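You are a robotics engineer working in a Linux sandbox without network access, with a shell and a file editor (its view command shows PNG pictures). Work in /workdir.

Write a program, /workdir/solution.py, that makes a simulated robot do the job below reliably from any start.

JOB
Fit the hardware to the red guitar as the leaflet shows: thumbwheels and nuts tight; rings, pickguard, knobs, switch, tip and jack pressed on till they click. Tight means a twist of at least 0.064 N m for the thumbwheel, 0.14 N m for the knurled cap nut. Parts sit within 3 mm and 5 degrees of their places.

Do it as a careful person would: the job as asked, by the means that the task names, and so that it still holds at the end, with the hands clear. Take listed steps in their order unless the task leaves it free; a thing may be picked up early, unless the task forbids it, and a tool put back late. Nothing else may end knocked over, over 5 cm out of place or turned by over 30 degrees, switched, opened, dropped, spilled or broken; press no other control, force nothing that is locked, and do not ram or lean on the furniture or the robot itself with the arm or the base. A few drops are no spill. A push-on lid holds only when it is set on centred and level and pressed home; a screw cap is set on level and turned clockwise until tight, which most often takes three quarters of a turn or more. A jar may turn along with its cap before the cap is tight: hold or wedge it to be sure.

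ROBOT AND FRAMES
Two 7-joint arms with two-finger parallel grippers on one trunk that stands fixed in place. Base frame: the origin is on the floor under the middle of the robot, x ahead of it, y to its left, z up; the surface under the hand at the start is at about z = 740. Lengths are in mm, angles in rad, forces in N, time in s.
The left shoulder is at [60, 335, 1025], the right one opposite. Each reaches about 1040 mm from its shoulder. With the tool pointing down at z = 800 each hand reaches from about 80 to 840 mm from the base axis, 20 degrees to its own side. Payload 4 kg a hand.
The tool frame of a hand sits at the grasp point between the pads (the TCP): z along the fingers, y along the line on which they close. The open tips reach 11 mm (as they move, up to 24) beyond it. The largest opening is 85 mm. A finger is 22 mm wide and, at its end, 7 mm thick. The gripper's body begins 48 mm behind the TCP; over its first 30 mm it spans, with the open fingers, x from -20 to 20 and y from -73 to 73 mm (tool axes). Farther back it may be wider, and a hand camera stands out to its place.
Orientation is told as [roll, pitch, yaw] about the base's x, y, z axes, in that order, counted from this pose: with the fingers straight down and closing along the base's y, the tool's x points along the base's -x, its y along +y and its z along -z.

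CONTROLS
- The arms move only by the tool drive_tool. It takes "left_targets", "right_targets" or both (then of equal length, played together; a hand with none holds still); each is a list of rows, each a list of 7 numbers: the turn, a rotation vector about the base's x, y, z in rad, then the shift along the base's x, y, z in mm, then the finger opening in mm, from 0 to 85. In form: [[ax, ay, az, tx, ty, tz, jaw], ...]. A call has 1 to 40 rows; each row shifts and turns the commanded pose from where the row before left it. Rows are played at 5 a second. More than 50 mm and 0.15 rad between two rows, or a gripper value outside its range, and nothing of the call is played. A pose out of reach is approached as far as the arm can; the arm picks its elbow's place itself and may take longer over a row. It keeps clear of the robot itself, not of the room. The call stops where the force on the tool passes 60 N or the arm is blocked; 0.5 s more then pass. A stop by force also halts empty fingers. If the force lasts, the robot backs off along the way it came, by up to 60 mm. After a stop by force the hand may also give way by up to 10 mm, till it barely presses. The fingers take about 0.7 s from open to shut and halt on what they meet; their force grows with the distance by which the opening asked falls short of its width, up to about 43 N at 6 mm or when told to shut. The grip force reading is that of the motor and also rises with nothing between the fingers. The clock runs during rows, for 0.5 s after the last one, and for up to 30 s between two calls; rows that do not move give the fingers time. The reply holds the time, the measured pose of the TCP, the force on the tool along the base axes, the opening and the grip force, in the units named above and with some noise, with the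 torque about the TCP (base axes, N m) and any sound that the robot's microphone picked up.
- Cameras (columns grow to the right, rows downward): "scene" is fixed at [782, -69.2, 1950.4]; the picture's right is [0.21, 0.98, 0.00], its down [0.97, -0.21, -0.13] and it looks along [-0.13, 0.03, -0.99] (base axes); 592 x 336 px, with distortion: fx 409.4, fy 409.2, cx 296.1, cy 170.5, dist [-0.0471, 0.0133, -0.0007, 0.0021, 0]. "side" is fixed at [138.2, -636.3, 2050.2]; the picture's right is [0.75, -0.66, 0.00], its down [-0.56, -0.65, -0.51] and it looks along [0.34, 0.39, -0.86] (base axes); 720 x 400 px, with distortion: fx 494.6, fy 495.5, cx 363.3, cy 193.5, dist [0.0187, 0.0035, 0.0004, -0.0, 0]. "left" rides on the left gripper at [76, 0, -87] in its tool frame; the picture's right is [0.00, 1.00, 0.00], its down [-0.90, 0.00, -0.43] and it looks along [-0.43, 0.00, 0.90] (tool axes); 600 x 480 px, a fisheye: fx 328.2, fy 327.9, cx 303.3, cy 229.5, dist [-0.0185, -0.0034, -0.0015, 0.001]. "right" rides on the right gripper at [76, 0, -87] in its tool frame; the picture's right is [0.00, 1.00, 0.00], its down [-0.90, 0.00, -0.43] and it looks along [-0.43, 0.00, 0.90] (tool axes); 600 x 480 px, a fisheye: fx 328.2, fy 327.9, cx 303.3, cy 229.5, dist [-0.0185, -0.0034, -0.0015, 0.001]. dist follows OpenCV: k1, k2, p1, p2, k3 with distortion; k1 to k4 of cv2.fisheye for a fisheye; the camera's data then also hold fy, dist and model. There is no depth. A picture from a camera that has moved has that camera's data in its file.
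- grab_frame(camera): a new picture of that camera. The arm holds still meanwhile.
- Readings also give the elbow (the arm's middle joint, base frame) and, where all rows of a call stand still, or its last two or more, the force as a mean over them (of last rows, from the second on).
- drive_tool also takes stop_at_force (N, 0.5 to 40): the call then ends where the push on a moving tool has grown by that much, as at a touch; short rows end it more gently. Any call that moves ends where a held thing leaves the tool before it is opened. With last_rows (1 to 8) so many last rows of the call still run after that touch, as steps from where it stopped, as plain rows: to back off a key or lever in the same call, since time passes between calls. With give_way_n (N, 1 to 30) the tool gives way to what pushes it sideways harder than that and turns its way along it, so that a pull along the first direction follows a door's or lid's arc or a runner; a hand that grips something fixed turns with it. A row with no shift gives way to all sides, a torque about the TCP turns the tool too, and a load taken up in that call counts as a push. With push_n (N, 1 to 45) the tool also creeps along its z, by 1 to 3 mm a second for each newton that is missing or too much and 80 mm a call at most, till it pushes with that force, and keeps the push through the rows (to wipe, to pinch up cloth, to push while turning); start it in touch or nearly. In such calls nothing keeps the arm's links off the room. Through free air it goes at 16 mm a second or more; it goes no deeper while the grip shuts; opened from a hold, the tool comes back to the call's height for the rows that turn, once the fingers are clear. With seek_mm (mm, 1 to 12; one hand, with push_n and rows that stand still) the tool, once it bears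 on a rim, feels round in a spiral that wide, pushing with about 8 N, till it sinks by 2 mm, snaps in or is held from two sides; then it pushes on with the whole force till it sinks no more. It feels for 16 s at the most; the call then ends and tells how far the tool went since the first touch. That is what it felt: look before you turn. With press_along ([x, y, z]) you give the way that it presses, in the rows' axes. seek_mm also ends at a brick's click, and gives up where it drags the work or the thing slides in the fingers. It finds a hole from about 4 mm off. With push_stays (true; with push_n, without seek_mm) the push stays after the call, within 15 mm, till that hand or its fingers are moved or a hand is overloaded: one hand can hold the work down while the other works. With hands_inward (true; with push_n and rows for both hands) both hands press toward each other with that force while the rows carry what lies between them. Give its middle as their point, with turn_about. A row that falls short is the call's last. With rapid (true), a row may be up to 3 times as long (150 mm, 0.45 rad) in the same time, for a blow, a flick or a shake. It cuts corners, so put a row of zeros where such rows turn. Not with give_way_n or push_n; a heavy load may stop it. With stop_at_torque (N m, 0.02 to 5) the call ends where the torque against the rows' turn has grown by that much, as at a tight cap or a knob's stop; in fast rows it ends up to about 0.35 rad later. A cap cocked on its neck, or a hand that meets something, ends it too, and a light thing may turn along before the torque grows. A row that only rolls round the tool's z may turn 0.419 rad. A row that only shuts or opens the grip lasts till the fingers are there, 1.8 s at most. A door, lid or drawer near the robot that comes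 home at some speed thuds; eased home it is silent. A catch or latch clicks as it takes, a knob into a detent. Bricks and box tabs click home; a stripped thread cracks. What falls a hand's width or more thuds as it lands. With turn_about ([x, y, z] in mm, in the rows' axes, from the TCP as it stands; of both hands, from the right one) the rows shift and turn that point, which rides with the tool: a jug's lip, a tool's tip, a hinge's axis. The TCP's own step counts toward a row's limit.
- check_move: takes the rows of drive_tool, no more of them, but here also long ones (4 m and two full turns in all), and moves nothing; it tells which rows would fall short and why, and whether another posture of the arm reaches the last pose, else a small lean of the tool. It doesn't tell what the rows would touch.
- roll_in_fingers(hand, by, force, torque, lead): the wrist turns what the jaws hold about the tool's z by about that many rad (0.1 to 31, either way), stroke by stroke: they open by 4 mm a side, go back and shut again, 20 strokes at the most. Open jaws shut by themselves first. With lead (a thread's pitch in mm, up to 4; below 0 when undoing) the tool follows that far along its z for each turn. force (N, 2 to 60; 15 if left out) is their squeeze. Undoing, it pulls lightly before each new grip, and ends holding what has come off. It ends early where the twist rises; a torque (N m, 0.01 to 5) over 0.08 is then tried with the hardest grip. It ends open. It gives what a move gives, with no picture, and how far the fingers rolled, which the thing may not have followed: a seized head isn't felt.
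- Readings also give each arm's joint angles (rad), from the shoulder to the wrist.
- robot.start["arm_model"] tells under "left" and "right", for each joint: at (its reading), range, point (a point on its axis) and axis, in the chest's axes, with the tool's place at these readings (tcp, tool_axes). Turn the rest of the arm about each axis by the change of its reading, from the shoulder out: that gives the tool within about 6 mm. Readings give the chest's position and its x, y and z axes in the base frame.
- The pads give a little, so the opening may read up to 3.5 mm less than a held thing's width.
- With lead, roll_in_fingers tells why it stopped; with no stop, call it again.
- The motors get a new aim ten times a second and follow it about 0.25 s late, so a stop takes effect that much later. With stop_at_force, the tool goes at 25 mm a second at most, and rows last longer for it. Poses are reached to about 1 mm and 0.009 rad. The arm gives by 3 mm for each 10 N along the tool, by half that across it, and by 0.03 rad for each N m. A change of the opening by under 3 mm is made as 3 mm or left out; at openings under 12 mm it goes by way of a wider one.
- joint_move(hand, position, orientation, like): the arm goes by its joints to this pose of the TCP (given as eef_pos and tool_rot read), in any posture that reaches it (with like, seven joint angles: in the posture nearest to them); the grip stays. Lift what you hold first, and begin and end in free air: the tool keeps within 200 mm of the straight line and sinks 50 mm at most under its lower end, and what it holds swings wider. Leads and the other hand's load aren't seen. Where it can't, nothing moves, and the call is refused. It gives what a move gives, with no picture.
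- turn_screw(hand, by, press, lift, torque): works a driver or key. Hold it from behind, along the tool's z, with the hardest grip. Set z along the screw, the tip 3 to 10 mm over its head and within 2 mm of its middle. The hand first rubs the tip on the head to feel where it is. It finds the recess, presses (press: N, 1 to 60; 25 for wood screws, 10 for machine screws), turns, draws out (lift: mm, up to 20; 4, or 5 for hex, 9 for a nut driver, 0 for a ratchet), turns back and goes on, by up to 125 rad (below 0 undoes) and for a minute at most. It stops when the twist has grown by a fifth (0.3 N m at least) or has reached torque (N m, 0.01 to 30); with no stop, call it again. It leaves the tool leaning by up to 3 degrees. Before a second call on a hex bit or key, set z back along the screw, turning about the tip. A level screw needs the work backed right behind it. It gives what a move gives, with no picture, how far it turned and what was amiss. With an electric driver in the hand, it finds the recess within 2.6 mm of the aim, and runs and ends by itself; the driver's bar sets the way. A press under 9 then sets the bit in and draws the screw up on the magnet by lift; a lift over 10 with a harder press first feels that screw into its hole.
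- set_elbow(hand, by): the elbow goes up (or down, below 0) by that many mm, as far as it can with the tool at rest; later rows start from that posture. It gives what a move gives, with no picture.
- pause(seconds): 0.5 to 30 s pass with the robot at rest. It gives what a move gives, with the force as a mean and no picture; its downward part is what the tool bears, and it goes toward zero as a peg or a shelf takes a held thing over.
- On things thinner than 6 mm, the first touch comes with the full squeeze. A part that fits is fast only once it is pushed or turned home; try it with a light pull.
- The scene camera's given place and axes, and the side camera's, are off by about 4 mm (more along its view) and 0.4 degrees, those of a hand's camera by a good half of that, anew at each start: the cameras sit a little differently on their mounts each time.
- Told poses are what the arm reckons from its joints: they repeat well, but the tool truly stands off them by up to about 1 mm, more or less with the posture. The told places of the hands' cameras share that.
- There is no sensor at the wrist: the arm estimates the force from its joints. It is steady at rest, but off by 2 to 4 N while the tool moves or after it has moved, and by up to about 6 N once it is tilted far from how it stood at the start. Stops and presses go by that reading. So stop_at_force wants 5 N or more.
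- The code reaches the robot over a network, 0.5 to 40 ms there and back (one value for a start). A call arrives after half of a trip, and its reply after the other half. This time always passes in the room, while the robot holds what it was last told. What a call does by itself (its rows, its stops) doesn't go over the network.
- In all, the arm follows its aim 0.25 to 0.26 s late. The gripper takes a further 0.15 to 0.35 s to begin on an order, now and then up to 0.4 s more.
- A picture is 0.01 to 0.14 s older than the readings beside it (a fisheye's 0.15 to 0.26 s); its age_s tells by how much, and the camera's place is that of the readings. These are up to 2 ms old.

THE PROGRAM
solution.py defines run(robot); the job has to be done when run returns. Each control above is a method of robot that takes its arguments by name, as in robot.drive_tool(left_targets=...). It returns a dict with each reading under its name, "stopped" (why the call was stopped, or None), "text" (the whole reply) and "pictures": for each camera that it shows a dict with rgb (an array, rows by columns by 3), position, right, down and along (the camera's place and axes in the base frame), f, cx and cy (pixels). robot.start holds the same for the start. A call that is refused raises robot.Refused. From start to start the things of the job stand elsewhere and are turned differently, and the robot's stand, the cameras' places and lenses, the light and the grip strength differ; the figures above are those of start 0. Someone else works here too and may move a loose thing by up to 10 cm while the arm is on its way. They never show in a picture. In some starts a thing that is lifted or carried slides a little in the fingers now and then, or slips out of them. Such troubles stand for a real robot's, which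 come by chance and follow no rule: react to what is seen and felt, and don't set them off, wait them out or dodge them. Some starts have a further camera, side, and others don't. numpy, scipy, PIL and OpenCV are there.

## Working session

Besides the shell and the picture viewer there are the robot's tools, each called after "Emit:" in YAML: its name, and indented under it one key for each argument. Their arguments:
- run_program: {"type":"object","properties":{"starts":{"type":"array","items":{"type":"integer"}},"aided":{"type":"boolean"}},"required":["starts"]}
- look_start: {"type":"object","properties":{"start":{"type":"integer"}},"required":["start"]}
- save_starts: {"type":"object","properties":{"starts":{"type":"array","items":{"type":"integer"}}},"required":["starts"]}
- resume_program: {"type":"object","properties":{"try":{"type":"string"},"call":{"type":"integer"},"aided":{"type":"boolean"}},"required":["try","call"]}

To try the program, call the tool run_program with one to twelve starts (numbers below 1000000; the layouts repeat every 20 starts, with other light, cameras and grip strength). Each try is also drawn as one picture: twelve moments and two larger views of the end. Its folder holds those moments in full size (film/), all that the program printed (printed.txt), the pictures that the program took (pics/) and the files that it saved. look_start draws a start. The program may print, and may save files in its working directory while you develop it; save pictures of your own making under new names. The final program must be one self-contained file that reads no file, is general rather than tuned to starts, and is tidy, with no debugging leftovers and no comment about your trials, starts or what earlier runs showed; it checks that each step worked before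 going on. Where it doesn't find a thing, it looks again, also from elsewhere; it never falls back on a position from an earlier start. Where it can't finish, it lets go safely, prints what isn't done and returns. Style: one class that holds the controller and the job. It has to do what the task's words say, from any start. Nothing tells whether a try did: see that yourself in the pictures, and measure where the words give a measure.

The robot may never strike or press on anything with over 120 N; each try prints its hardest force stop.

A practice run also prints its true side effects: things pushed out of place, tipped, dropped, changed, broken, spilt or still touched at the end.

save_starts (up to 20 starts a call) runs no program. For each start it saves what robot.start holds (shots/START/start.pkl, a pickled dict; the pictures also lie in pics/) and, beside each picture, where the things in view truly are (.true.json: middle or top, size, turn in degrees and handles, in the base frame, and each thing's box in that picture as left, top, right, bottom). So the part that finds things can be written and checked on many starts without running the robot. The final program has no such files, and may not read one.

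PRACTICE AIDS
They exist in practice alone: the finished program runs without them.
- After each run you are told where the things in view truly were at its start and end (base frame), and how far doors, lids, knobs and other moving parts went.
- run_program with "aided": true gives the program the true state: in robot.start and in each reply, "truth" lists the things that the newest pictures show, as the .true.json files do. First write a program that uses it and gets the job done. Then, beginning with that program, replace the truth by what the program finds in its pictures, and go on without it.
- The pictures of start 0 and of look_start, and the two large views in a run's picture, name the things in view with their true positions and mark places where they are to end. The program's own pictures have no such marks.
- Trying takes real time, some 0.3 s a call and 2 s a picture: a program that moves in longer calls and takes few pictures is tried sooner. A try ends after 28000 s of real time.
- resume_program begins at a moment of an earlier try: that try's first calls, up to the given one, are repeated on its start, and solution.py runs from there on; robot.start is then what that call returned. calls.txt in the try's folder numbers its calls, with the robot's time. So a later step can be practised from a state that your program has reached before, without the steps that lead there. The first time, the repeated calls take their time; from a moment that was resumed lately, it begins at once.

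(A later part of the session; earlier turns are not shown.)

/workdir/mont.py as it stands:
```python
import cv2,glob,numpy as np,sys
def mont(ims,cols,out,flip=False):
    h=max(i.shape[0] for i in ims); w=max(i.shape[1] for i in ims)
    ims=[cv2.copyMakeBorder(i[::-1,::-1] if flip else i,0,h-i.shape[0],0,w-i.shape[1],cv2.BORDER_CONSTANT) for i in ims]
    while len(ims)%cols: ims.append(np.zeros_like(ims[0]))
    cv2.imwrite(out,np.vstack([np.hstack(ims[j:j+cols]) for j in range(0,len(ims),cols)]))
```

```bash
cd /workdir && ls -la && wc -l src/*.py *.py
```

```text
total 128
drwxr-xr-x  8 agent agent  4096 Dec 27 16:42 .
drwxr-xr-x 22 root  root   4096 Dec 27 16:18 ..
-rw-r--r--  1 agent agent  3054 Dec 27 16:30 base.py
-rw-r--r--  1 agent agent  3172 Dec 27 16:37 cal1.py
-rw-r--r--  1 agent agent  5329 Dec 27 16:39 cal2.py
-rw-r--r--  1 agent agent  1085 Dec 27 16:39 cal3.py
-rw-r--r--  1 agent agent   587 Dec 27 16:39 cal4.py
-rw-r--r--  1 agent agent   985 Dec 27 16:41 cal5.py
-rw-r--r--  1 agent agent  1777 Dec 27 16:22 cam.py
-rw-r--r--  1 agent agent   457 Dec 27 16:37 corr13.pkl
-rw-r--r--  1 agent agent  1256 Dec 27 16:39 dev.py
-rw-r--r--  1 agent agent   405 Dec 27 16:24 mont.py
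drwxr-xr-x  2 agent agent  4096 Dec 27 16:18 pics
drwxr-xr-x  8 agent agent  4096 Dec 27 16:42 runs
drwxr-xr-x 22 agent agent  4096 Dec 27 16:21 shots
-rw-r--r--  1 agent agent 29534 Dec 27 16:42 solution.py
drwxr-xr-x  2 agent agent  4096 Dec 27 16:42 src
drwxr-xr-x  3 agent agent  4096 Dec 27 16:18 start0
-rw-r--r--  1 agent agent  1856 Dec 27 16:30 t1.py
-rw-r--r--  1 agent agent  5055 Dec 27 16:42 t2.py
-rw-r--r--  1 agent agent   510 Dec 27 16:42 t3.py
drwxr-xr-x  2 agent agent  4096 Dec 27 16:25 v
  189 src/a_geom.py
  138 src/b_see.py
  133 src/c_parts.py
   42 src/d_arm.py
   59 base.py
   51 cal1.py
   62 cal2.py
   19 cal3.py
    9 cal4.py
   21 cal5.py
   35 cam.py
   20 dev.py
    6 mont.py
  587 solution.py
   32 t1.py
   75 t2.py
   10 t3.py
 1488 total
```

```bash
cd /workdir && cat src/a_geom.py src/b_see.py
```

```text
"""Fits the hardware to the red guitar, step by step as its leaflet shows.

Lengths are in mm and angles in rad; poses are 4 x 4 matrices in the base frame.
Every thing is a small model of prisms whose edges are fitted to the hand cameras' pictures.
"""
from types import SimpleNamespace

import cv2
import numpy as np
from scipy.spatial.transform import Rotation

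PI = np.pi
UP = np.array([0.0, 0.0, 1.0])
POINTING_DOWN = np.diag([-1.0, 1.0, -1.0])
SIDE = {"left": 1, "right": -1}


# Poses

def turn(vector):
    return cv2.Rodrigues(np.asarray(vector, float))[0]


def turn_of(matrix):
    return Rotation.from_matrix(matrix[:3, :3]).as_rotvec()


def frame(place=(0, 0, 0), axes=None):
    pose = np.eye(4)
    pose[:3, 3] = place
    if axes is not None:
        pose[:3, :3] = axes
    return pose


def level(x, y, z, yaw=0.0):
    return frame((x, y, z), turn((0, 0, yaw)))


def inverse(pose):
    return frame(-pose[:3, :3].T @ pose[:3, 3], pose[:3, :3].T)


def carry(pose, points):
    return np.asarray(points, float) @ pose[:3, :3].T + pose[:3, 3]


def shifted(pose, by):
    return frame(pose[:3, 3] + by, pose[:3, :3])


def length(vector):
    return float(np.linalg.norm(vector))


def unit(vectors):
    return vectors / np.maximum(np.linalg.norm(vectors, axis=-1, keepdims=True), 1e-9)


def wrap(angle):
    return (angle + PI) % (2 * PI) - PI


def yaw_of(pose):
    return np.arctan2(pose[1, 0] - pose[0, 1], pose[0, 0] + pose[1, 1])


def tilt_of(pose):
    return np.arccos(np.clip(pose[2, 2], -1, 1))


def tool(place, yaw=0.0, pitch=0.0):
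    """A hand's pose with a level closing line; a positive pitch points the fingers away from its camera."""
    return frame(place, turn((0, 0, yaw)) @ turn((0, -pitch, 0)) @ POINTING_DOWN)


def least_turn(start, end):
    """The smallest turn, as a vector, that takes one direction to another."""
    axis = np.cross(start, end)
    return unit(axis) * np.arctan2(length(axis), np.dot(start, end))


# Models

def circle(diameter, x=0.0, y=0.0, corners=24):
    angles = np.arange(corners) * 2 * PI / corners
    return np.c_[x + diameter / 2 * np.cos(angles), y + diameter / 2 * np.sin(angles)]


def rounded(corners, radii):
    """A convex outline, counterclockwise, with its corners rounded."""
    corners = np.array(corners, float)
    points = []
    for i, radius in enumerate(np.broadcast_to(radii, len(corners))):
        before, after = unit(corners[i] - corners[i - 1]), unit(corners[(i + 1) % len(corners)] - corners[i])
        bend = np.arccos(before @ after)
        centre = corners[i] + unit(after - before) * radius / np.cos(bend / 2)
        steps = 1 if radius == 0 else 3 if radius < 4 else 6
        angles = np.arctan2(-before[0], before[1]) + np.linspace(0, bend, steps)
        points += list(centre + radius * np.c_[np.cos(angles), np.sin(angles)])
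    return np.array(points)


def oblong(wide, long, x=0.0, y=0.0, radii=0.0):
    return rounded(np.array([(1, -1), (1, 1), (-1, 1), (-1, -1)]) * (wide / 2, long / 2) + (x, y), radii)


def prism(outline, low, high, paint=None, bevel=(0, 0), hole=None, at=None):
    """A convex solid along z, its low and high edges rounded by bevel, perhaps with a hole through it."""
    at = np.eye(4) if at is None else at
    way = unit(np.roll(outline, -1, 0) - outline)
    sides = np.c_[way[:, 1], -way[:, 0], np.zeros(len(way))]
    normals = np.vstack([sides, UP, -UP]) @ at[:3, :3].T
    offsets = np.r_[np.sum(sides[:, :2] * outline, 1), high, -low] + normals @ at[:3, 3]
    corners = carry(at, np.vstack([np.c_[outline, np.full(len(outline), z)] for z in (low, high)]))
    middle = (corners.min(0) + corners.max(0)) / 2
    return SimpleNamespace(
        outline=outline, low=low, high=high, paint=paint, bevel=bevel, at=at, sides=sides, normals=normals,
        offsets=offsets, corners=corners, middle=middle, radius=np.linalg.norm(corners - middle, axis=1).max(),
        hole=None if hole is None else prism(hole, low - 1, high + 1, at=at))


def along_outline(outline, spacing):
    """Evenly spread points on an outline, with the number of the side that each lies on."""
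    sides = np.roll(outline, -1, 0) - outline
    ends = np.r_[0, np.cumsum(np.linalg.norm(sides, axis=1))]
    count = max(10, round(ends[-1] / spacing))
    way = (np.arange(count) + 0.5) * ends[-1] / count
    side = np.searchsorted(ends, way) - 1
    return outline[side] + sides[side] * ((way - ends[side]) / np.diff(ends)[side])[:, None], side


def edge_points(solid, spacing, outward=1):
    """Rows of place, direction, the two faces' normals, sharpness and bevel for points on a prism's edges."""
    rows = []
    sides = solid.sides * outward
    points, side = along_outline(solid.outline, spacing)
    for z, face, bevel in zip((solid.low, solid.high), (-UP, UP), solid.bevel):
        rows += [np.r_[p, z, -sides[i, 1], sides[i, 0], 0, sides[i], face, bevel < 2, bevel]
                 for p, i in zip(points, side)]
    low, high = solid.low + solid.bevel[0], solid.high - solid.bevel[1]
    count = round((high - low) / spacing)
    for z in low + (np.arange(count) + 0.5) * (high - low) / max(count, 1):
        rows += [np.r_[p, z, UP, sides[i], sides[i - 1], sides[i] @ sides[i - 1] < 0.3, 0]
                 for i, p in enumerate(solid.outline)]
    rows = np.array(rows)
    rows[:, :12] = (rows[:, :12].reshape(-1, 3) @ solid.at[:3, :3].T).reshape(-1, 12)
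    rows[:, :3] += solid.at[:3, 3]
    return rows


def model(solids, marks=(), spacing=2.0):
    """Solids and flat marks (outline, height, facing, paint) with points on all their edges."""
    rows = [edge_points(s, spacing) for s in solids if s.paint]
    rows += [edge_points(s.hole, spacing, -1) for s in solids if s.hole]
    for outline, z, facing, _ in marks:
        points, side = along_outline(outline, spacing)
        way = unit(np.roll(outline, -1, 0) - outline)
        rows.append(np.array([np.r_[p, z, way[i], 0, facing * UP, facing * UP, 1, 0]
                              for p, i in zip(points, side)]))
    corners = np.vstack([s.corners for s in solids] + [np.c_[m[0], np.full(len(m[0]), m[1])] for m in marks])
    middle = (corners.min(0) + corners.max(0)) / 2
    return SimpleNamespace(
        solids=solids, edges=np.vstack(rows), corners=corners, middle=middle,
        radius=np.linalg.norm(corners - middle, axis=1).max(),
        marks=[prism(o, z - 0.1, z + 0.1, paint) for o, z, _, paint in marks if paint])


def span(solid, eye, rays):
    """How far along each ray it enters and leaves a convex solid."""
    rate = rays @ solid.normals.T
    far = (solid.offsets - solid.normals @ eye) / np.where(np.abs(rate) < 1e-9, 1e-9, rate)
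    return np.where(rate < -1e-9, far, -np.inf).max(1), np.where(rate < -1e-9, np.inf, far).min(1)


def cast(solids, eye, rays):
    """For rays from an eye, the distance to the first solid met and that solid's number (-1 for none)."""
    depth, which = np.full(len(rays), np.inf), np.full(len(rays), -1)
    for number, solid in enumerate(solids):
        to = solid.middle - eye
        near = np.flatnonzero(to @ to - (rays @ to) ** 2 < solid.radius ** 2)
        if len(near):
            enter, leave = span(solid, eye, rays[near])
            if solid.hole:
                first, last = span(solid.hole, eye, rays[near])
                enter = np.where((first <= enter) & (last > enter), last, enter)
            hit = (enter < leave - 0.05) & (enter > 0) & (enter < depth[near])
            depth[near[hit]], which[near[hit]] = enter[hit], number
    return depth, which


# Pictures

def project(view, points):
    x, y, z = carry(view.into, points).T
    k = view.dist
    if view.fisheye:
        off = np.hypot(x, y)
        angle = np.arctan2(off, z)
        scale = angle * np.polyval([k[3], k[2], k[1], k[0], 1], angle ** 2) / np.maximum(off, 1e-9)
        flat = np.c_[x * scale, y * scale]
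    else:
        x, y = x / np.maximum(z, 1), y / np.maximum(z, 1)
        off = np.minimum(x * x + y * y, 1.5)
        scale = np.polyval([k[4], k[1], k[0], 1], off)
        flat = np.c_[x * scale + 2 * k[2] * x * y + k[3] * (off + 2 * x * x),
                     y * scale + 2 * k[3] * x * y + k[2] * (off + 2 * y * y)]
    return flat * view.focal + view.centre


def rays_of(view, pixels):
    """Directions in the base frame of a hand camera's pixels."""
    flat = (np.asarray(pixels, float) - view.centre) / view.focal
    off = np.maximum(np.linalg.norm(flat, axis=1), 1e-9)
    angle, k = off, view.dist
    for _ in range(5):
        angle = off / np.polyval([k[3], k[2], k[1], k[0], 1], angle ** 2)
    return np.c_[flat * (np.sin(angle) / off)[:, None], np.cos(angle)] @ view.pose[:3, :3].T


def on_height(view, pixels, z):
    rays, eye = rays_of(view, pixels), view.pose[:3, 3]
    return eye + rays * ((z - eye[2]) / np.minimum(rays[:, 2], -1e-3))[:, None]


def sample(image, pixels, smooth=True):
    """An image's values at an array of pixels; nought outside it."""
    flat = np.clip(pixels, -1e4, 1e4).astype(np.float32).reshape(-1, 2)
    padded = np.vstack([flat, np.zeros((-len(flat) % 256 or 256, 2), np.float32)]).reshape(-1, 256, 2)
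    values = cv2.remap(image, padded, None, cv2.INTER_LINEAR if smooth else cv2.INTER_NEAREST)
    return values.reshape(-1, *image.shape[2:])[:len(flat)].reshape(*pixels.shape[:-1], *image.shape[2:])


def make_view(picture, correction=None):
    pose = frame(picture["position"], Rotation.from_matrix(
        np.array([picture["right"], picture["down"], picture["along"]]).T).as_matrix())
    view = SimpleNamespace(
        told=pose, image=cv2.GaussianBlur(picture["rgb"].astype(np.float32), (0, 0), 0.6),
        fisheye=picture.get("model") == "fisheye", dist=np.r_[picture.get("dist", ()), np.zeros(5)],
        focal=np.array([picture["f"], picture.get("fy", picture["f"])]),
        centre=np.array([picture["cx"], picture["cy"]]), clear=np.ones(picture["rgb"].shape[:2], np.uint8))
    place_view(view, pose if correction is None else pose @ correction)
    return view


def place_view(view, pose):
    view.pose, view.into = pose, inverse(pose)


def visible_edges(shape, pose, view, others=()):
    """The numbers and places of a model's edge points that a view can show, and which lie on a contour."""
    eye = carry(inverse(pose), view.pose[:3, 3])
    rows = shape.edges
    to_eye = eye - rows[:, :3]
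    first, second = np.sum(rows[:, 6:9] * to_eye, 1), np.sum(rows[:, 9:12] * to_eye, 1)
    contour = (first > 0) != (second > 0)
    index = np.flatnonzero(contour | ((first > 0) & (rows[:, 12] > 0)))
    far = np.linalg.norm(to_eye[index], axis=1)
    rays = -to_eye[index] / far[:, None]
    free = cast(shape.solids, eye, rays)[0] > far - 0.7
    for other, at in others:
        into = inverse(at) @ pose
        free &= cast(other.solids, carry(into, eye), rays @ into[:3, :3].T)[0] > far - 0.7
    index = index[free]
    rows, contour = rows[index], contour[index]
    shares = np.where(contour[:, None], np.abs(np.c_[second[index], first[index]]), 1)
    bulge = unit(shares[:, :1] * rows[:, 6:9] + shares[:, 1:] * rows[:, 9:12]) - rows[:, 6:9] - rows[:, 9:12]
    return index, carry(pose, rows[:, :3] + rows[:, 13:] * bulge), contour


def seek_edges(shape, pose, view, reach, others=()):
    """Looks across each visible model edge, up to reach pixels, for the picture's edge."""
    index, points, contour = visible_edges(shape, pose, view, others)
    pixels = project(view, points)
    moves = np.stack([project(view, points + 0.1 * axis) - pixels for axis in np.eye(3)], -1) / 0.1
    way = np.einsum("nij,nj->ni", moves, shape.edges[index, 3:6] @ pose[:3, :3].T)
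    across = unit(way)[:, ::-1] * (1, -1)
    outward = np.einsum("nij,nj->ni", moves, (shape.edges[index, 6:9] + shape.edges[index, 9:12]) @ pose[:3, :3].T)
    across *= np.where(np.sum(across * outward, 1) < 0, 1, -1)[:, None]
    steps = np.arange(-reach - 1.5, reach + 1.6, 0.5)
    lines = pixels[:, None] + across[:, None] * steps[:, None]
    keep = sample(view.clear, pixels, False) > 0
    colours = sample(view.image, lines[keep])
    change = np.linalg.norm(colours[:, 4:] - colours[:, :-4], axis=2)
    clear = sample(view.clear, lines[keep], False)
    before, here, after = change[:, :-2], change[:, 1:-1], change[:, 2:]
    peak = (here >= before) & (here > after) & (here > 7) & (clear[:, 3:-3] > 0)
    merit = peak * here / (here + 25)
    outside = np.maximum.accumulate(peak * np.clip(here / 20 - 0.5, 0, 1), axis=1)
    merit[:, 1:] *= 1 - 0.6 * outside[:, :-1] * contour[keep, None]
    merit *= np.exp(-0.7 * (steps[3:-3] / reach) ** 2)
    rows, best = np.arange(len(merit)), merit.argmax(1)
    before, here, after = before[rows, best], here[rows, best], after[rows, best]
    offset = steps[3:-3][best] + 0.25 * np.clip((before - after) / np.minimum(before - 2 * here + after, -1e-6), -1, 1)
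    return SimpleNamespace(
        index=index[keep], contour=contour[keep], points=points[keep], pixels=pixels[keep], across=across[keep],
        slope=np.einsum("ni,nij->nj", across[keep], moves[keep]), offset=offset,
        found=peak[rows, best] * here ** 2 / (here ** 2 + 22 ** 2),
        worth=np.where(contour | (shape.edges[index, 13] == 0), 1, 0.25)[keep])


def fit(shape, pose, views, spread, reaches=(6, 4, 3, 2, 2), others=(), expected=None):
    """Moves a model till its edges lie on the pictures' edges.

    spread says how far the pose may lie from the expected one: three turns and three shifts along the
    base's axes, or their 6 x 6 covariance. Returns the pose and the share of the edges that were found."""
    expected = pose if expected is None else expected
    spread = np.asarray(spread, float)
    firmness = np.linalg.inv(spread) if spread.ndim == 2 else np.diag(spread ** -2.0)
    share = 0.0
    for reach in reaches:
        sought = [seek_edges(shape, pose, view, reach, others) for view in views]
        points, slope, offset, found, worth = (np.concatenate([getattr(edges, name) for edges in sought])
                                               for name in ("points", "slope", "offset", "found", "worth"))
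        if len(points) < 8:
            return pose, 0.0
        middle = carry(pose, shape.middle)
        rate = np.c_[np.cross(points - middle, slope), slope]
        astray = np.r_[turn_of(pose @ inverse(expected)), middle - carry(expected, shape.middle)]
        step = np.zeros(6)
        for width in (reach, reach / 2, reach / 3, reach / 3):
            trust = 0.5 * found * worth / (1 + ((offset - rate @ step) / width) ** 2) ** 2
            step = np.linalg.solve(rate.T @ (rate * trust[:, None]) + firmness,
                                   rate.T @ (trust * offset) - firmness @ astray)
        pose = frame(middle + step[3:], turn(step[:3])) @ frame(-middle) @ pose
        share = float(np.average(found * np.exp(-0.5 * ((offset - rate @ step) / 0.8) ** 2), weights=worth))
    return pose, share
```

```bash
cd /workdir && cat src/c_parts.py src/d_arm.py t2.py t3.py dev.py
```

```text
# The things of the job. A part's frame stands in the middle of its underside. The guitar's lies on its top,
# with x toward the tail and y toward the long horn.

TABLE = 740.0
BOARD = 8.0
BODY = 44.0


def disc(diameter, low, high, paint, bevel=(0, 0), x=0.0, y=0.0):
    return prism(circle(diameter, x, y, 24 if diameter > 8 else 12), low, high, paint, bevel)


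def dot(diameter, z, paint, x=0.0, y=0.0, facing=1):
    return circle(diameter, x, y, 12), z, facing, paint


def pickup_model(wide, paint, rows):
    return model([prism(oblong(wide - 0.4, 69.5, radii=1.5), 0, 30, paint, (1.2, 1.2))],
                 [dot(4.8, 30.2, "steel", x, 10.2 * (i - 2.5)) for x in rows for i in range(6)], 2.5)


def bores(diameter, top, places):
    return [dot(diameter, z, "bore", 0, y, facing) for y in places for z, facing in ((top, 1), (0, -1))]


SHAPES = {
    "thumbwheel": model([disc(17.8, 0, 8, "steel", (0.8, 0.8))], bores(5.4, 8, [0]), 1.5),
    "saddle bridge": model(
        [prism(oblong(13.6, 89.6), 0, 10.4, "gold")]
        + [prism(oblong(6, 8, 0, 10 * (i - 2.5)), 10.4, 13.6, "steel", (0, 0.7)) for i in range(6)],
        bores(5.9, 10.4, (-37, 37))),
    "tailpiece bar": model(
        [prism(oblong(18.8, 105.6), 0, 12, "gold"), prism(oblong(17, 57, radii=1.5), 12, 16.5, "gold", (0, 1.5))],
        bores(7.1, 12, (-41, 41))),
    "cap nut": model([disc(20.8, 0, 14, "gold", (0.5, 1.2))], [dot(6.5, 0, "bore", facing=-1)], 1.5),
    "twin-coil pickup": pickup_model(38, "black", (-9, 9)),
    "slim pickup": pickup_model(18, "cream", (0,)),
    "covered pickup": pickup_model(38, "gold", (-9, 9)),
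    "pickup ring": model(
        [prism(oblong(47, 90, radii=1), 0, 7.5, "cream", hole=oblong(39.4, 71.5))],
        [dot(3.9, 7.5, "gold", x, y) for x in (-18.2, 18.2) for y in (-40.7, 40.7)], 2.5),
    "pickguard": model(
        [prism(rounded([(-51.2, 17), (-59.2, -11.8), (-41.2, -32.6), (30, -32.6), (56.1, -6), (56.2, 17)],
                       (2, 5, 12, 15, 5, 2)), 9, 11.5, "cream")] + [disc(14, 0, 9, "cream", x=x) for x in (-36.5, 36.5)],
        [dot(6, 11.5, "gold", x) for x in (-36.5, 36.5)], 2.5),
    "control plate": model(
        [prism(oblong(149.4, 31.6, radii=(15.7, 15.7, 7.4, 7.4)), 16.5, 18.5, "gold")]
        + [disc(d, low, high, paint, x=x) for x in (-50, 0, 50)
           for d, low, high, paint in ((23, 0, 16.5, None), (12.3, 18.5, 21.5, "steel"), (6, 21.5, 32.5, "steel"))],
        spacing=2.5),
    "control knob": model([disc(21.6, 0, 17, "black", (0.5, 1.5))],
                          [dot(14, 17.3, "gold"), dot(6.5, 0, "bore", facing=-1)], 1.5),
    "jack": model([disc(18.4, 0, 16, None), disc(29.8, 16, 18.3, "gold"), disc(16.8, 18.3, 27.4, "gold")],
                  [dot(5.8, 27.4, "bore")], 1.5),
    "switch": model([disc(20.4, 0, 16, None), disc(33.9, 16, 19, "cream"), disc(15.6, 19, 28, "gold"),
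                     disc(4, 28, 39, "steel", (0, 0.7))], spacing=1.5),
    "switch tip": model([disc(12.6, 0, 20, "orange", (0.3, 3.5))], [dot(4.6, 0, "bore", facing=-1)], 1.2),
}

CAVITIES = {
    "covered pickup": oblong(39.2, 71.2, -90, 0, 1.9),
    "slim pickup": oblong(19.2, 71.2, -35, 0, 1.9),
    "twin-coil pickup": oblong(39.2, 71.2, 20, 0, 1.9),
    "control plate": oblong(125.1, 25.2, 88, -111, (12.5, 12.5, 6.2, 6.2)),
    "switch": oblong(21.6, 21.6, -130, 92, (10.7, 10.7, 5.2, 5.2)),
    "jack": oblong(19.6, 19.6, 170, -40, (9.7, 9.7, 5.2, 5.2)),
}
POSTS = [disc(d, 0, high, "gold", (0, 1), x, side * y)
         for d, high, x, y in ((5.1, 22.8, 70, 37), (5.9, 20, 116, 41)) for side in (1, -1)]
PEGS = [disc(4.8, 0, 6, "gold", (0, 0.7), x, -77) for x in (-109, -36)]
GUITAR_OUTLINE = np.array([
    (-208, 92), (-203, 108), (-185, 120), (-160, 129), (-130, 132), (-100, 129), (-65, 119), (-35, 114), (-5, 119),
    (20, 132), (50, 149), (80, 158), (105, 159), (135, 150), (160, 132), (182, 101), (196, 60), (204, 10),
    (204, -30), (199, -70), (187, -107), (165, -137), (135, -155), (100, -160), (70, -156), (40, -145), (0, -127),
    (-40, -118), (-80, -123), (-120, -128), (-150, -124), (-168, -112), (-173, -95), (-166, -73), (-156, -52),
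    (-170, -30), (-172, 28), (-173, 53), (-183, 63), (-200, 75)], float)


def guitar_model(covered=()):
    """The edges of the bare body that stay in sight while the named parts cover their cavities."""
    return model(POSTS + PEGS, [(outline, 0, 1, None) for name, outline in CAVITIES.items() if name not in covered], 2.5)


# The gripper, in the tool frame

SIDEWAYS = frame(axes=[[1, 0, 0], [0, 0, -1], [0, 1, 0]])
EDGEWAYS = frame(axes=[[0, 0, 1], [1, 0, 0], [0, 1, 0]])


def fingertip(opening):
    """How far the fingers reach beyond the tool's centre point at an opening."""
    return np.sqrt(56.8 ** 2 - (opening / 2 - 5.5) ** 2) - 32


def pads(opening):
    outline = oblong(22, 37.5, 0, fingertip(opening) - 18.75, (0, 5, 5, 0))
    return [prism(outline, y, y + 6.55, "black", at=SIDEWAYS) for y in (opening / 2, -opening / 2 - 6.55)]


def linkage(opening):
    """Solids that enclose the gripper behind its pads."""
    y, z = opening / 2, fingertip(opening)
    profiles = [
        (8, [(y + 6, z - 5), (y + 10, z - 6), (y + 14, z - 14), (y + 15, z - 40), (y + 6, z - 40)]),
        (14, [(y + 1, z - 38), (y + 9, z - 37), (y + 30, z - 43), (y + 34, z - 52), (y + 1, z - 52)]),
        (20, [(y + 3, z - 53), (y + 15, z - 53), (22, -77), (6, -77)]),
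        (14, [(y + 20, z - 45), (y + 33, z - 46), (74, z - 72), (72, -95), (20, -95)]),
    ]
    solids = [prism(oblong(62, 84), -80, -64), prism(circle(90, corners=12), -150, -80)]
    for half, profile in profiles:
        for side in (1, -1):
            outline = cv2.convexHull((np.array(profile) * (side, 1)).astype(np.float32))[:, 0].astype(float)
            solids.append(prism(outline, -half, half, at=EDGEWAYS))
    return solids


def gripper_shade(view, hand_pose, opening):
    """Marks the pixels of a hand camera's view that neither the gripper nor the picture's rim spoils."""
    rows, columns = view.clear.shape
    clear = np.zeros((rows, columns), np.uint8)
    cv2.circle(clear, tuple(int(c) for c in view.centre), int(view.focal[0] * 0.99), 1, -1)
    cv2.rectangle(clear, (0, 0), (columns - 1, rows - 1), 0, 3)
    for solid in pads(opening) + linkage(opening):
        rim = along_outline(solid.outline, 3)[0]
        points = np.vstack([carry(solid.at, np.c_[rim, np.full(len(rim), z)])
                            for z in np.linspace(solid.low, solid.high, 5)] + [solid.corners])
        points = carry(hand_pose, points)
        points = points[carry(view.into, points)[:, 2] > 3]
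        if len(points):
            cv2.fillConvexPoly(clear, cv2.convexHull(np.round(project(view, points)).astype(np.int32)), 0)
    view.clear = cv2.erode(clear, np.ones((5, 5), np.uint8))


# The arms

def lean_and_spin(pose):
    """A tool's orientation as a lean from pointing down and a spin about its own axis."""
    lean = least_turn(-UP, pose[:3, 2])
    return lean, yaw_of(turn(-lean) @ pose[:3, :3] @ POINTING_DOWN)


def posture(hand, poses):
    """The shoulder's distance from the wrist, the wrist's bend and its twist that tool poses call for."""
    side, upper, fore, swivel = SIDE[hand], 421.0, 314.0, 0.72
    wrist = poses[..., :3, 3] - 309.5 * poses[..., :3, 2] - (60, 335 * side, 1025)
    x, y, z = np.moveaxis(wrist, -1, 0)
    far = np.linalg.norm(wrist, axis=-1)
    bend = np.arccos(np.clip((far ** 2 - upper ** 2 - fore ** 2) / (2 * upper * fore), -1, 1))
    aside = fore * np.sin(bend) * np.sin(swivel)
    out = np.sqrt(np.maximum(x * x + y * y - aside ** 2, 1))
    polar = np.arctan2(out, z) - np.arctan2(fore * np.sin(bend) * np.cos(swivel), upper + fore * np.cos(bend))
    heading = np.arctan2(y, x) + side * np.arctan2(aside, out)
    elbow = upper * np.stack([np.sin(polar) * np.cos(heading), np.sin(polar) * np.sin(heading), np.cos(polar)], -1)
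    x, y, z = np.moveaxis(np.einsum("...i,...ij->...j", unit(wrist - elbow), poses[..., :3, :3]), -1, 0)
    return far, np.arccos(z), (-side * np.arctan2(y, -x)) % (2 * PI)


def way_between(hand, start, end, twist, step):
    """Poses from start to end that spin the tool whichever way its wrist, now at twist, allows."""
    (lean, spin), (last_lean, last_spin) = lean_and_spin(start), lean_and_spin(end)

    def poses(count, by):
        return np.array([frame(start[:3, 3] + t * (end[:3, 3] - start[:3, 3]),
                               turn(lean + t * (last_lean - lean)) @ turn((0, 0, spin + t * by)) @ POINTING_DOWN)
                         for t in np.linspace(0, 1, count + 1)])

    by = wrap(last_spin - spin)
    twists = np.unwrap(posture(hand, poses(8, by))[2])
    reached = twist + twists[-1] - twists[0]
    if abs(reached - PI) > PI + 0.1 and length(end[:3, 3] - start[:3, 3]) + 200 * abs(by) > 25:
        by += np.sign(PI - reached) * 2 * PI * SIDE[hand]
    far = length(end[:3, 3] - start[:3, 3])
    return poses(int(np.ceil(max(far / step, np.hypot(length(last_lean - lean), by) / 0.145, 1))), by)

import pickle
class X:
    def __init__(s,robot):
        s.robot=robot; s.state=robot.start; s.aim={h:s.pose(h) for h in SIDE}; s.jaw={h:85. for h in SIDE}; s.log=[]
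        s.mount={h:inverse(s.pose(h))@make_view(robot.start['pictures'][h]).told for h in SIDE}
    def pose(s,h): return frame(s.state[h+'_eef_pos'],Rotation.from_euler('xyz',s.state[h+'_tool_rot']).as_matrix()@POINTING_DOWN)
    def show(s,h,t):
        r=s.state
        extra={k:v for k,v in r.items() if not k.startswith(('left_','right_','chest','left j','right j')) and k not in('text','pictures','truth','clock') and v is not None}
        print('  ',t,r['clock'],r[h+'_eef_pos'],r[h+'_tool_rot'],'F',r[h+'_contact_force'],'w',r[h+'_grip_width'],r[h+'_grasp_force'],{k:str(v)[:230] for k,v in extra.items()})
    def move(s,h,T,jaw=None,step=48,settle=2,**k):
        if jaw is not None: s.jaw[h]=float(jaw)
        P=list(way_between(h,s.aim[h],T,PI-s.state[h+'_joint angles'][6],step))+[T]*settle
        rows=[[*map(float,turn_of(b@inverse(a))),*map(float,b[:3,3]-a[:3,3]),s.jaw[h]] for a,b in zip(P,P[1:])]
        s.aim[h]=T
        for i in range(0,len(rows),40):
            s.state=s.robot.drive_tool(**{h+'_targets':rows[i:i+40]},**k)
            if s.state['stopped']: break
        if s.state['stopped'] or 'push_n' in k: s.aim[h]=s.pose(h)
    def look(s,h,tag=''):
        p=s.robot.grab_frame(camera=h)['pictures'][h]; v=make_view(p); T=s.pose(h); place_view(v,T@s.mount[h]); gripper_shade(v,T,s.state[h+'_grip_width'])
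        s.log.append(dict(p,tag=tag,cam=h,tool=T,jaw=s.state[h+'_grip_width'],pose=v.pose)); return v
    def calibrate(s,h):
        v=s.look(h); v.clear[:]=1; place_view(v,s.mount[h]); w=s.state[h+'_grip_width']
        m=model(pads(w),spacing=1.5); m.edges[:,12]=0; m.edges=m.edges[(m.edges[:,2]>fingertip(w)-34)]
        K=np.eye(6); K[3:,:3]=np.cross(s.mount[h][:3,3]-m.middle,np.eye(3)).T
        E,sh=fit(m,np.eye(4),[v,v],K@np.diag(np.r_[[.004]*3,[3,3,3]]**2)@K.T,(16,12,8,5,3,2,2)); s.mount[h]=inverse(E)@s.mount[h]; print('cal',h,sh,E[:3,3])
    def up(s,h,z=865): s.move(h,shifted(s.aim[h],[0,0,z-s.aim[h][2,3]]),settle=0)
    def fetch(s,h,name,P,width,low,flip=False,rnd=False):
        sh=SHAPES[name]
        def G(P):
            yaw=yaw_of(P) if not rnd else 0
            if name not in('pickguard','control plate'): yaw+=PI/2
            c=carry(P,[0,-7.8 if name=='pickguard' else 0,low]); 
            if rnd: return tool(c+UP*fingertip(width),SIDE[h]*0.6)
            return min([tool(c+UP*fingertip(width),yaw+k*PI) for k in(0,1)],key=lambda T:abs(posture(h,T)[2]-1.9))
        T=G(P); s.up(h); s.move(h,shifted(T,[0,0,865-T[2,3]]),85,settle=0)
        s.move(h,shifted(T,[0,0,45])); v=s.look(h,name)
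        P,q=fit(sh,P,[v],[.001,.001,.05,5,5,.1],(14,10,6,4,3,2,2)); print(name,'at',P[:3,3].round(1),round(q,2))
        T=G(P); s.move(h,shifted(T,[0,0,25]),min(width+14,85),settle=2); s.move(h,T,step=12); s.move(h,T,0,settle=4); s.show(h,'grip')
        s.held=inverse(s.pose(h))@P; s.name=name
        s.up(h)
    def place(s,h,seat,clear,rnd=False,covered=(),yaw=None):
        sh=SHAPES[s.name]
        def T():
            S=s.G@seat
            if rnd: 
                c=carry(s.held,[0,0,0]); t=tool([0,0,0],SIDE[h]*0.6 if yaw is None else yaw); return shifted(t,S[:3,3]-carry(t,c))
            opts=[S@level(0,0,0,k*PI)@inverse(s.held) for k in((0,) if s.name in('pickguard','control plate') else (0,1))]
            return min(opts,key=lambda T:abs(posture(h,T)[2]-1.9))
        t=T(); s.move(h,shifted(t,[0,0,865-t[2,3]]),settle=0)
        for i in range(2):
            t=shifted(T(),[0,0,clear+(8 if i==0 else 3)]); s.move(h,t,step=20,settle=3); v=s.look(h,'hover '+s.name); Tm=s.pose(h)
            P,q=fit(sh,Tm@s.held,[v],[.03,.03,.001 if rnd else .03,1,1,.5],(5,4,3,2,2)); H=inverse(Tm)@P
            G,qg=fit(guitar_model(covered),s.G,[v],[.002,.002,.01,2,2,.5],(5,3,2,2),[(sh,P)])
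            print('   held shift',(H[:3,3]-s.held[:3,3]).round(2),(turn_of(H@inverse(s.held))).round(3),round(q,2),'guitar',(carry(G,seat[:3,3])-carry(s.G,seat[:3,3])).round(2),round(qg,2))
            s.log[-1].update(P=P,G=G,name=s.name)
            s.held=H; s.G=G
        t=T(); s.move(h,shifted(t,[0,0,clear+1]),step=5)
        s.move(h,shifted(t,[0,0,-15]),step=2,settle=0,stop_at_force=7); s.rep(h,'down')
    def rep(s,h,t):
        s.show(h,t); print('      part in guitar frame',(inverse(s.G)@s.pose(h)@s.held)[:3,3].round(2))
    def press(s,h,n,**k):
        s.move(h,s.aim[h],settle=6,push_n=n,**k); s.rep(h,'press%d'%n)
    def free(s,h,w):
        s.move(h,s.aim[h],w+12,settle=4); s.show(h,'open'); s.move(h,shifted(s.aim[h],[0,0,35]),step=15); v=s.look(h,'after '+s.name); s.up(h)
def run(robot):
    s=X(robot); r=np.radians
    park={'left':tool([330,560,1000],0.5),'right':tool([330,-560,1000],-0.5)}
    s.G=level(448,55,784,r(-94))@level(4.06,-.48,0,.0083)
    try:
        for h in SIDE: s.move(h,park[h]); s.calibrate(h)
        job(s,park,r)
    finally: pickle.dump(s.log,open('log.pkl','wb'))
def job(s,park,r):
    h='right'
    for P,y in ((level(473,-450,740),37),(level(320,-242,748),-37)):
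        s.fetch(h,'thumbwheel',P,18,1.8,rnd=True); s.place(h,level(70,y,0),23,rnd=True,yaw=-0.6 if y>0 else -1.2)
        if y>0: s.press(h,6)
        for i in range(4):
            s.state=s.robot.roll_in_fingers(hand=h,by=25,force=15,torque=0.1,lead=1.5); s.rep(h,'roll')
            if i==0: print(s.state['text'])
            if 'twist' in s.state['text']: break
        s.aim[h]=s.pose(h); s.free(h,18)
import pickle,glob,os
for f in sorted(glob.glob('/workdir/src/[a-c]*.py')): exec(open(f).read())
from mont import mont
def draw(view,shape,pose,im=None,k=3,col=(255,0,255),others=()):
    if im is None: im=cv2.resize(view.image[:,:,::-1],None,fx=k,fy=k,interpolation=cv2.INTER_CUBIC).clip(0,255).astype(np.uint8)
    idx,pts,_=visible_edges(shape,pose,view,others)
    uv=project(view,pts)
    for u in uv:
        if np.abs(u).max()<2000: cv2.circle(im,tuple(np.round(((u+.5)*k-.5)*16).astype(int)),16 if k>1 else 8,col,-1,cv2.LINE_AA,4)
    return im
def crop(view,shape,pose,n=300,pad=1.25,others=(),dots=True):
    c=carry(pose,shape.middle); u=project(view,c[None])[0]; r=pad*shape.radius*330/length(c-view.pose[:3,3]); k=n/(2*r)
    M=np.array([[k,0,n/2-k*u[0]],[0,k,n/2-k*u[1]]])
    im=cv2.warpAffine(view.image[:,:,::-1],M,(n,n),flags=cv2.INTER_CUBIC).clip(0,255).astype(np.uint8)
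    if dots:
        f=seek_edges(shape,pose,view,2,others)
        for p in f.pixels@M[:,:2].T+M[:,2]: cv2.circle(im,tuple(np.round(p*16).astype(int)),16,(255,0,255),-1,cv2.LINE_AA,4)
    return im
def cornermask(v):
    y,x=np.mgrid[:480,:600]; v.clear[np.hypot(x-v.centre[0],y-v.centre[1])>325]=0; v.clear[:3]=0; v.clear[-3:]=0; v.clear[:,:3]=0; v.clear[:,-3:]=0
```

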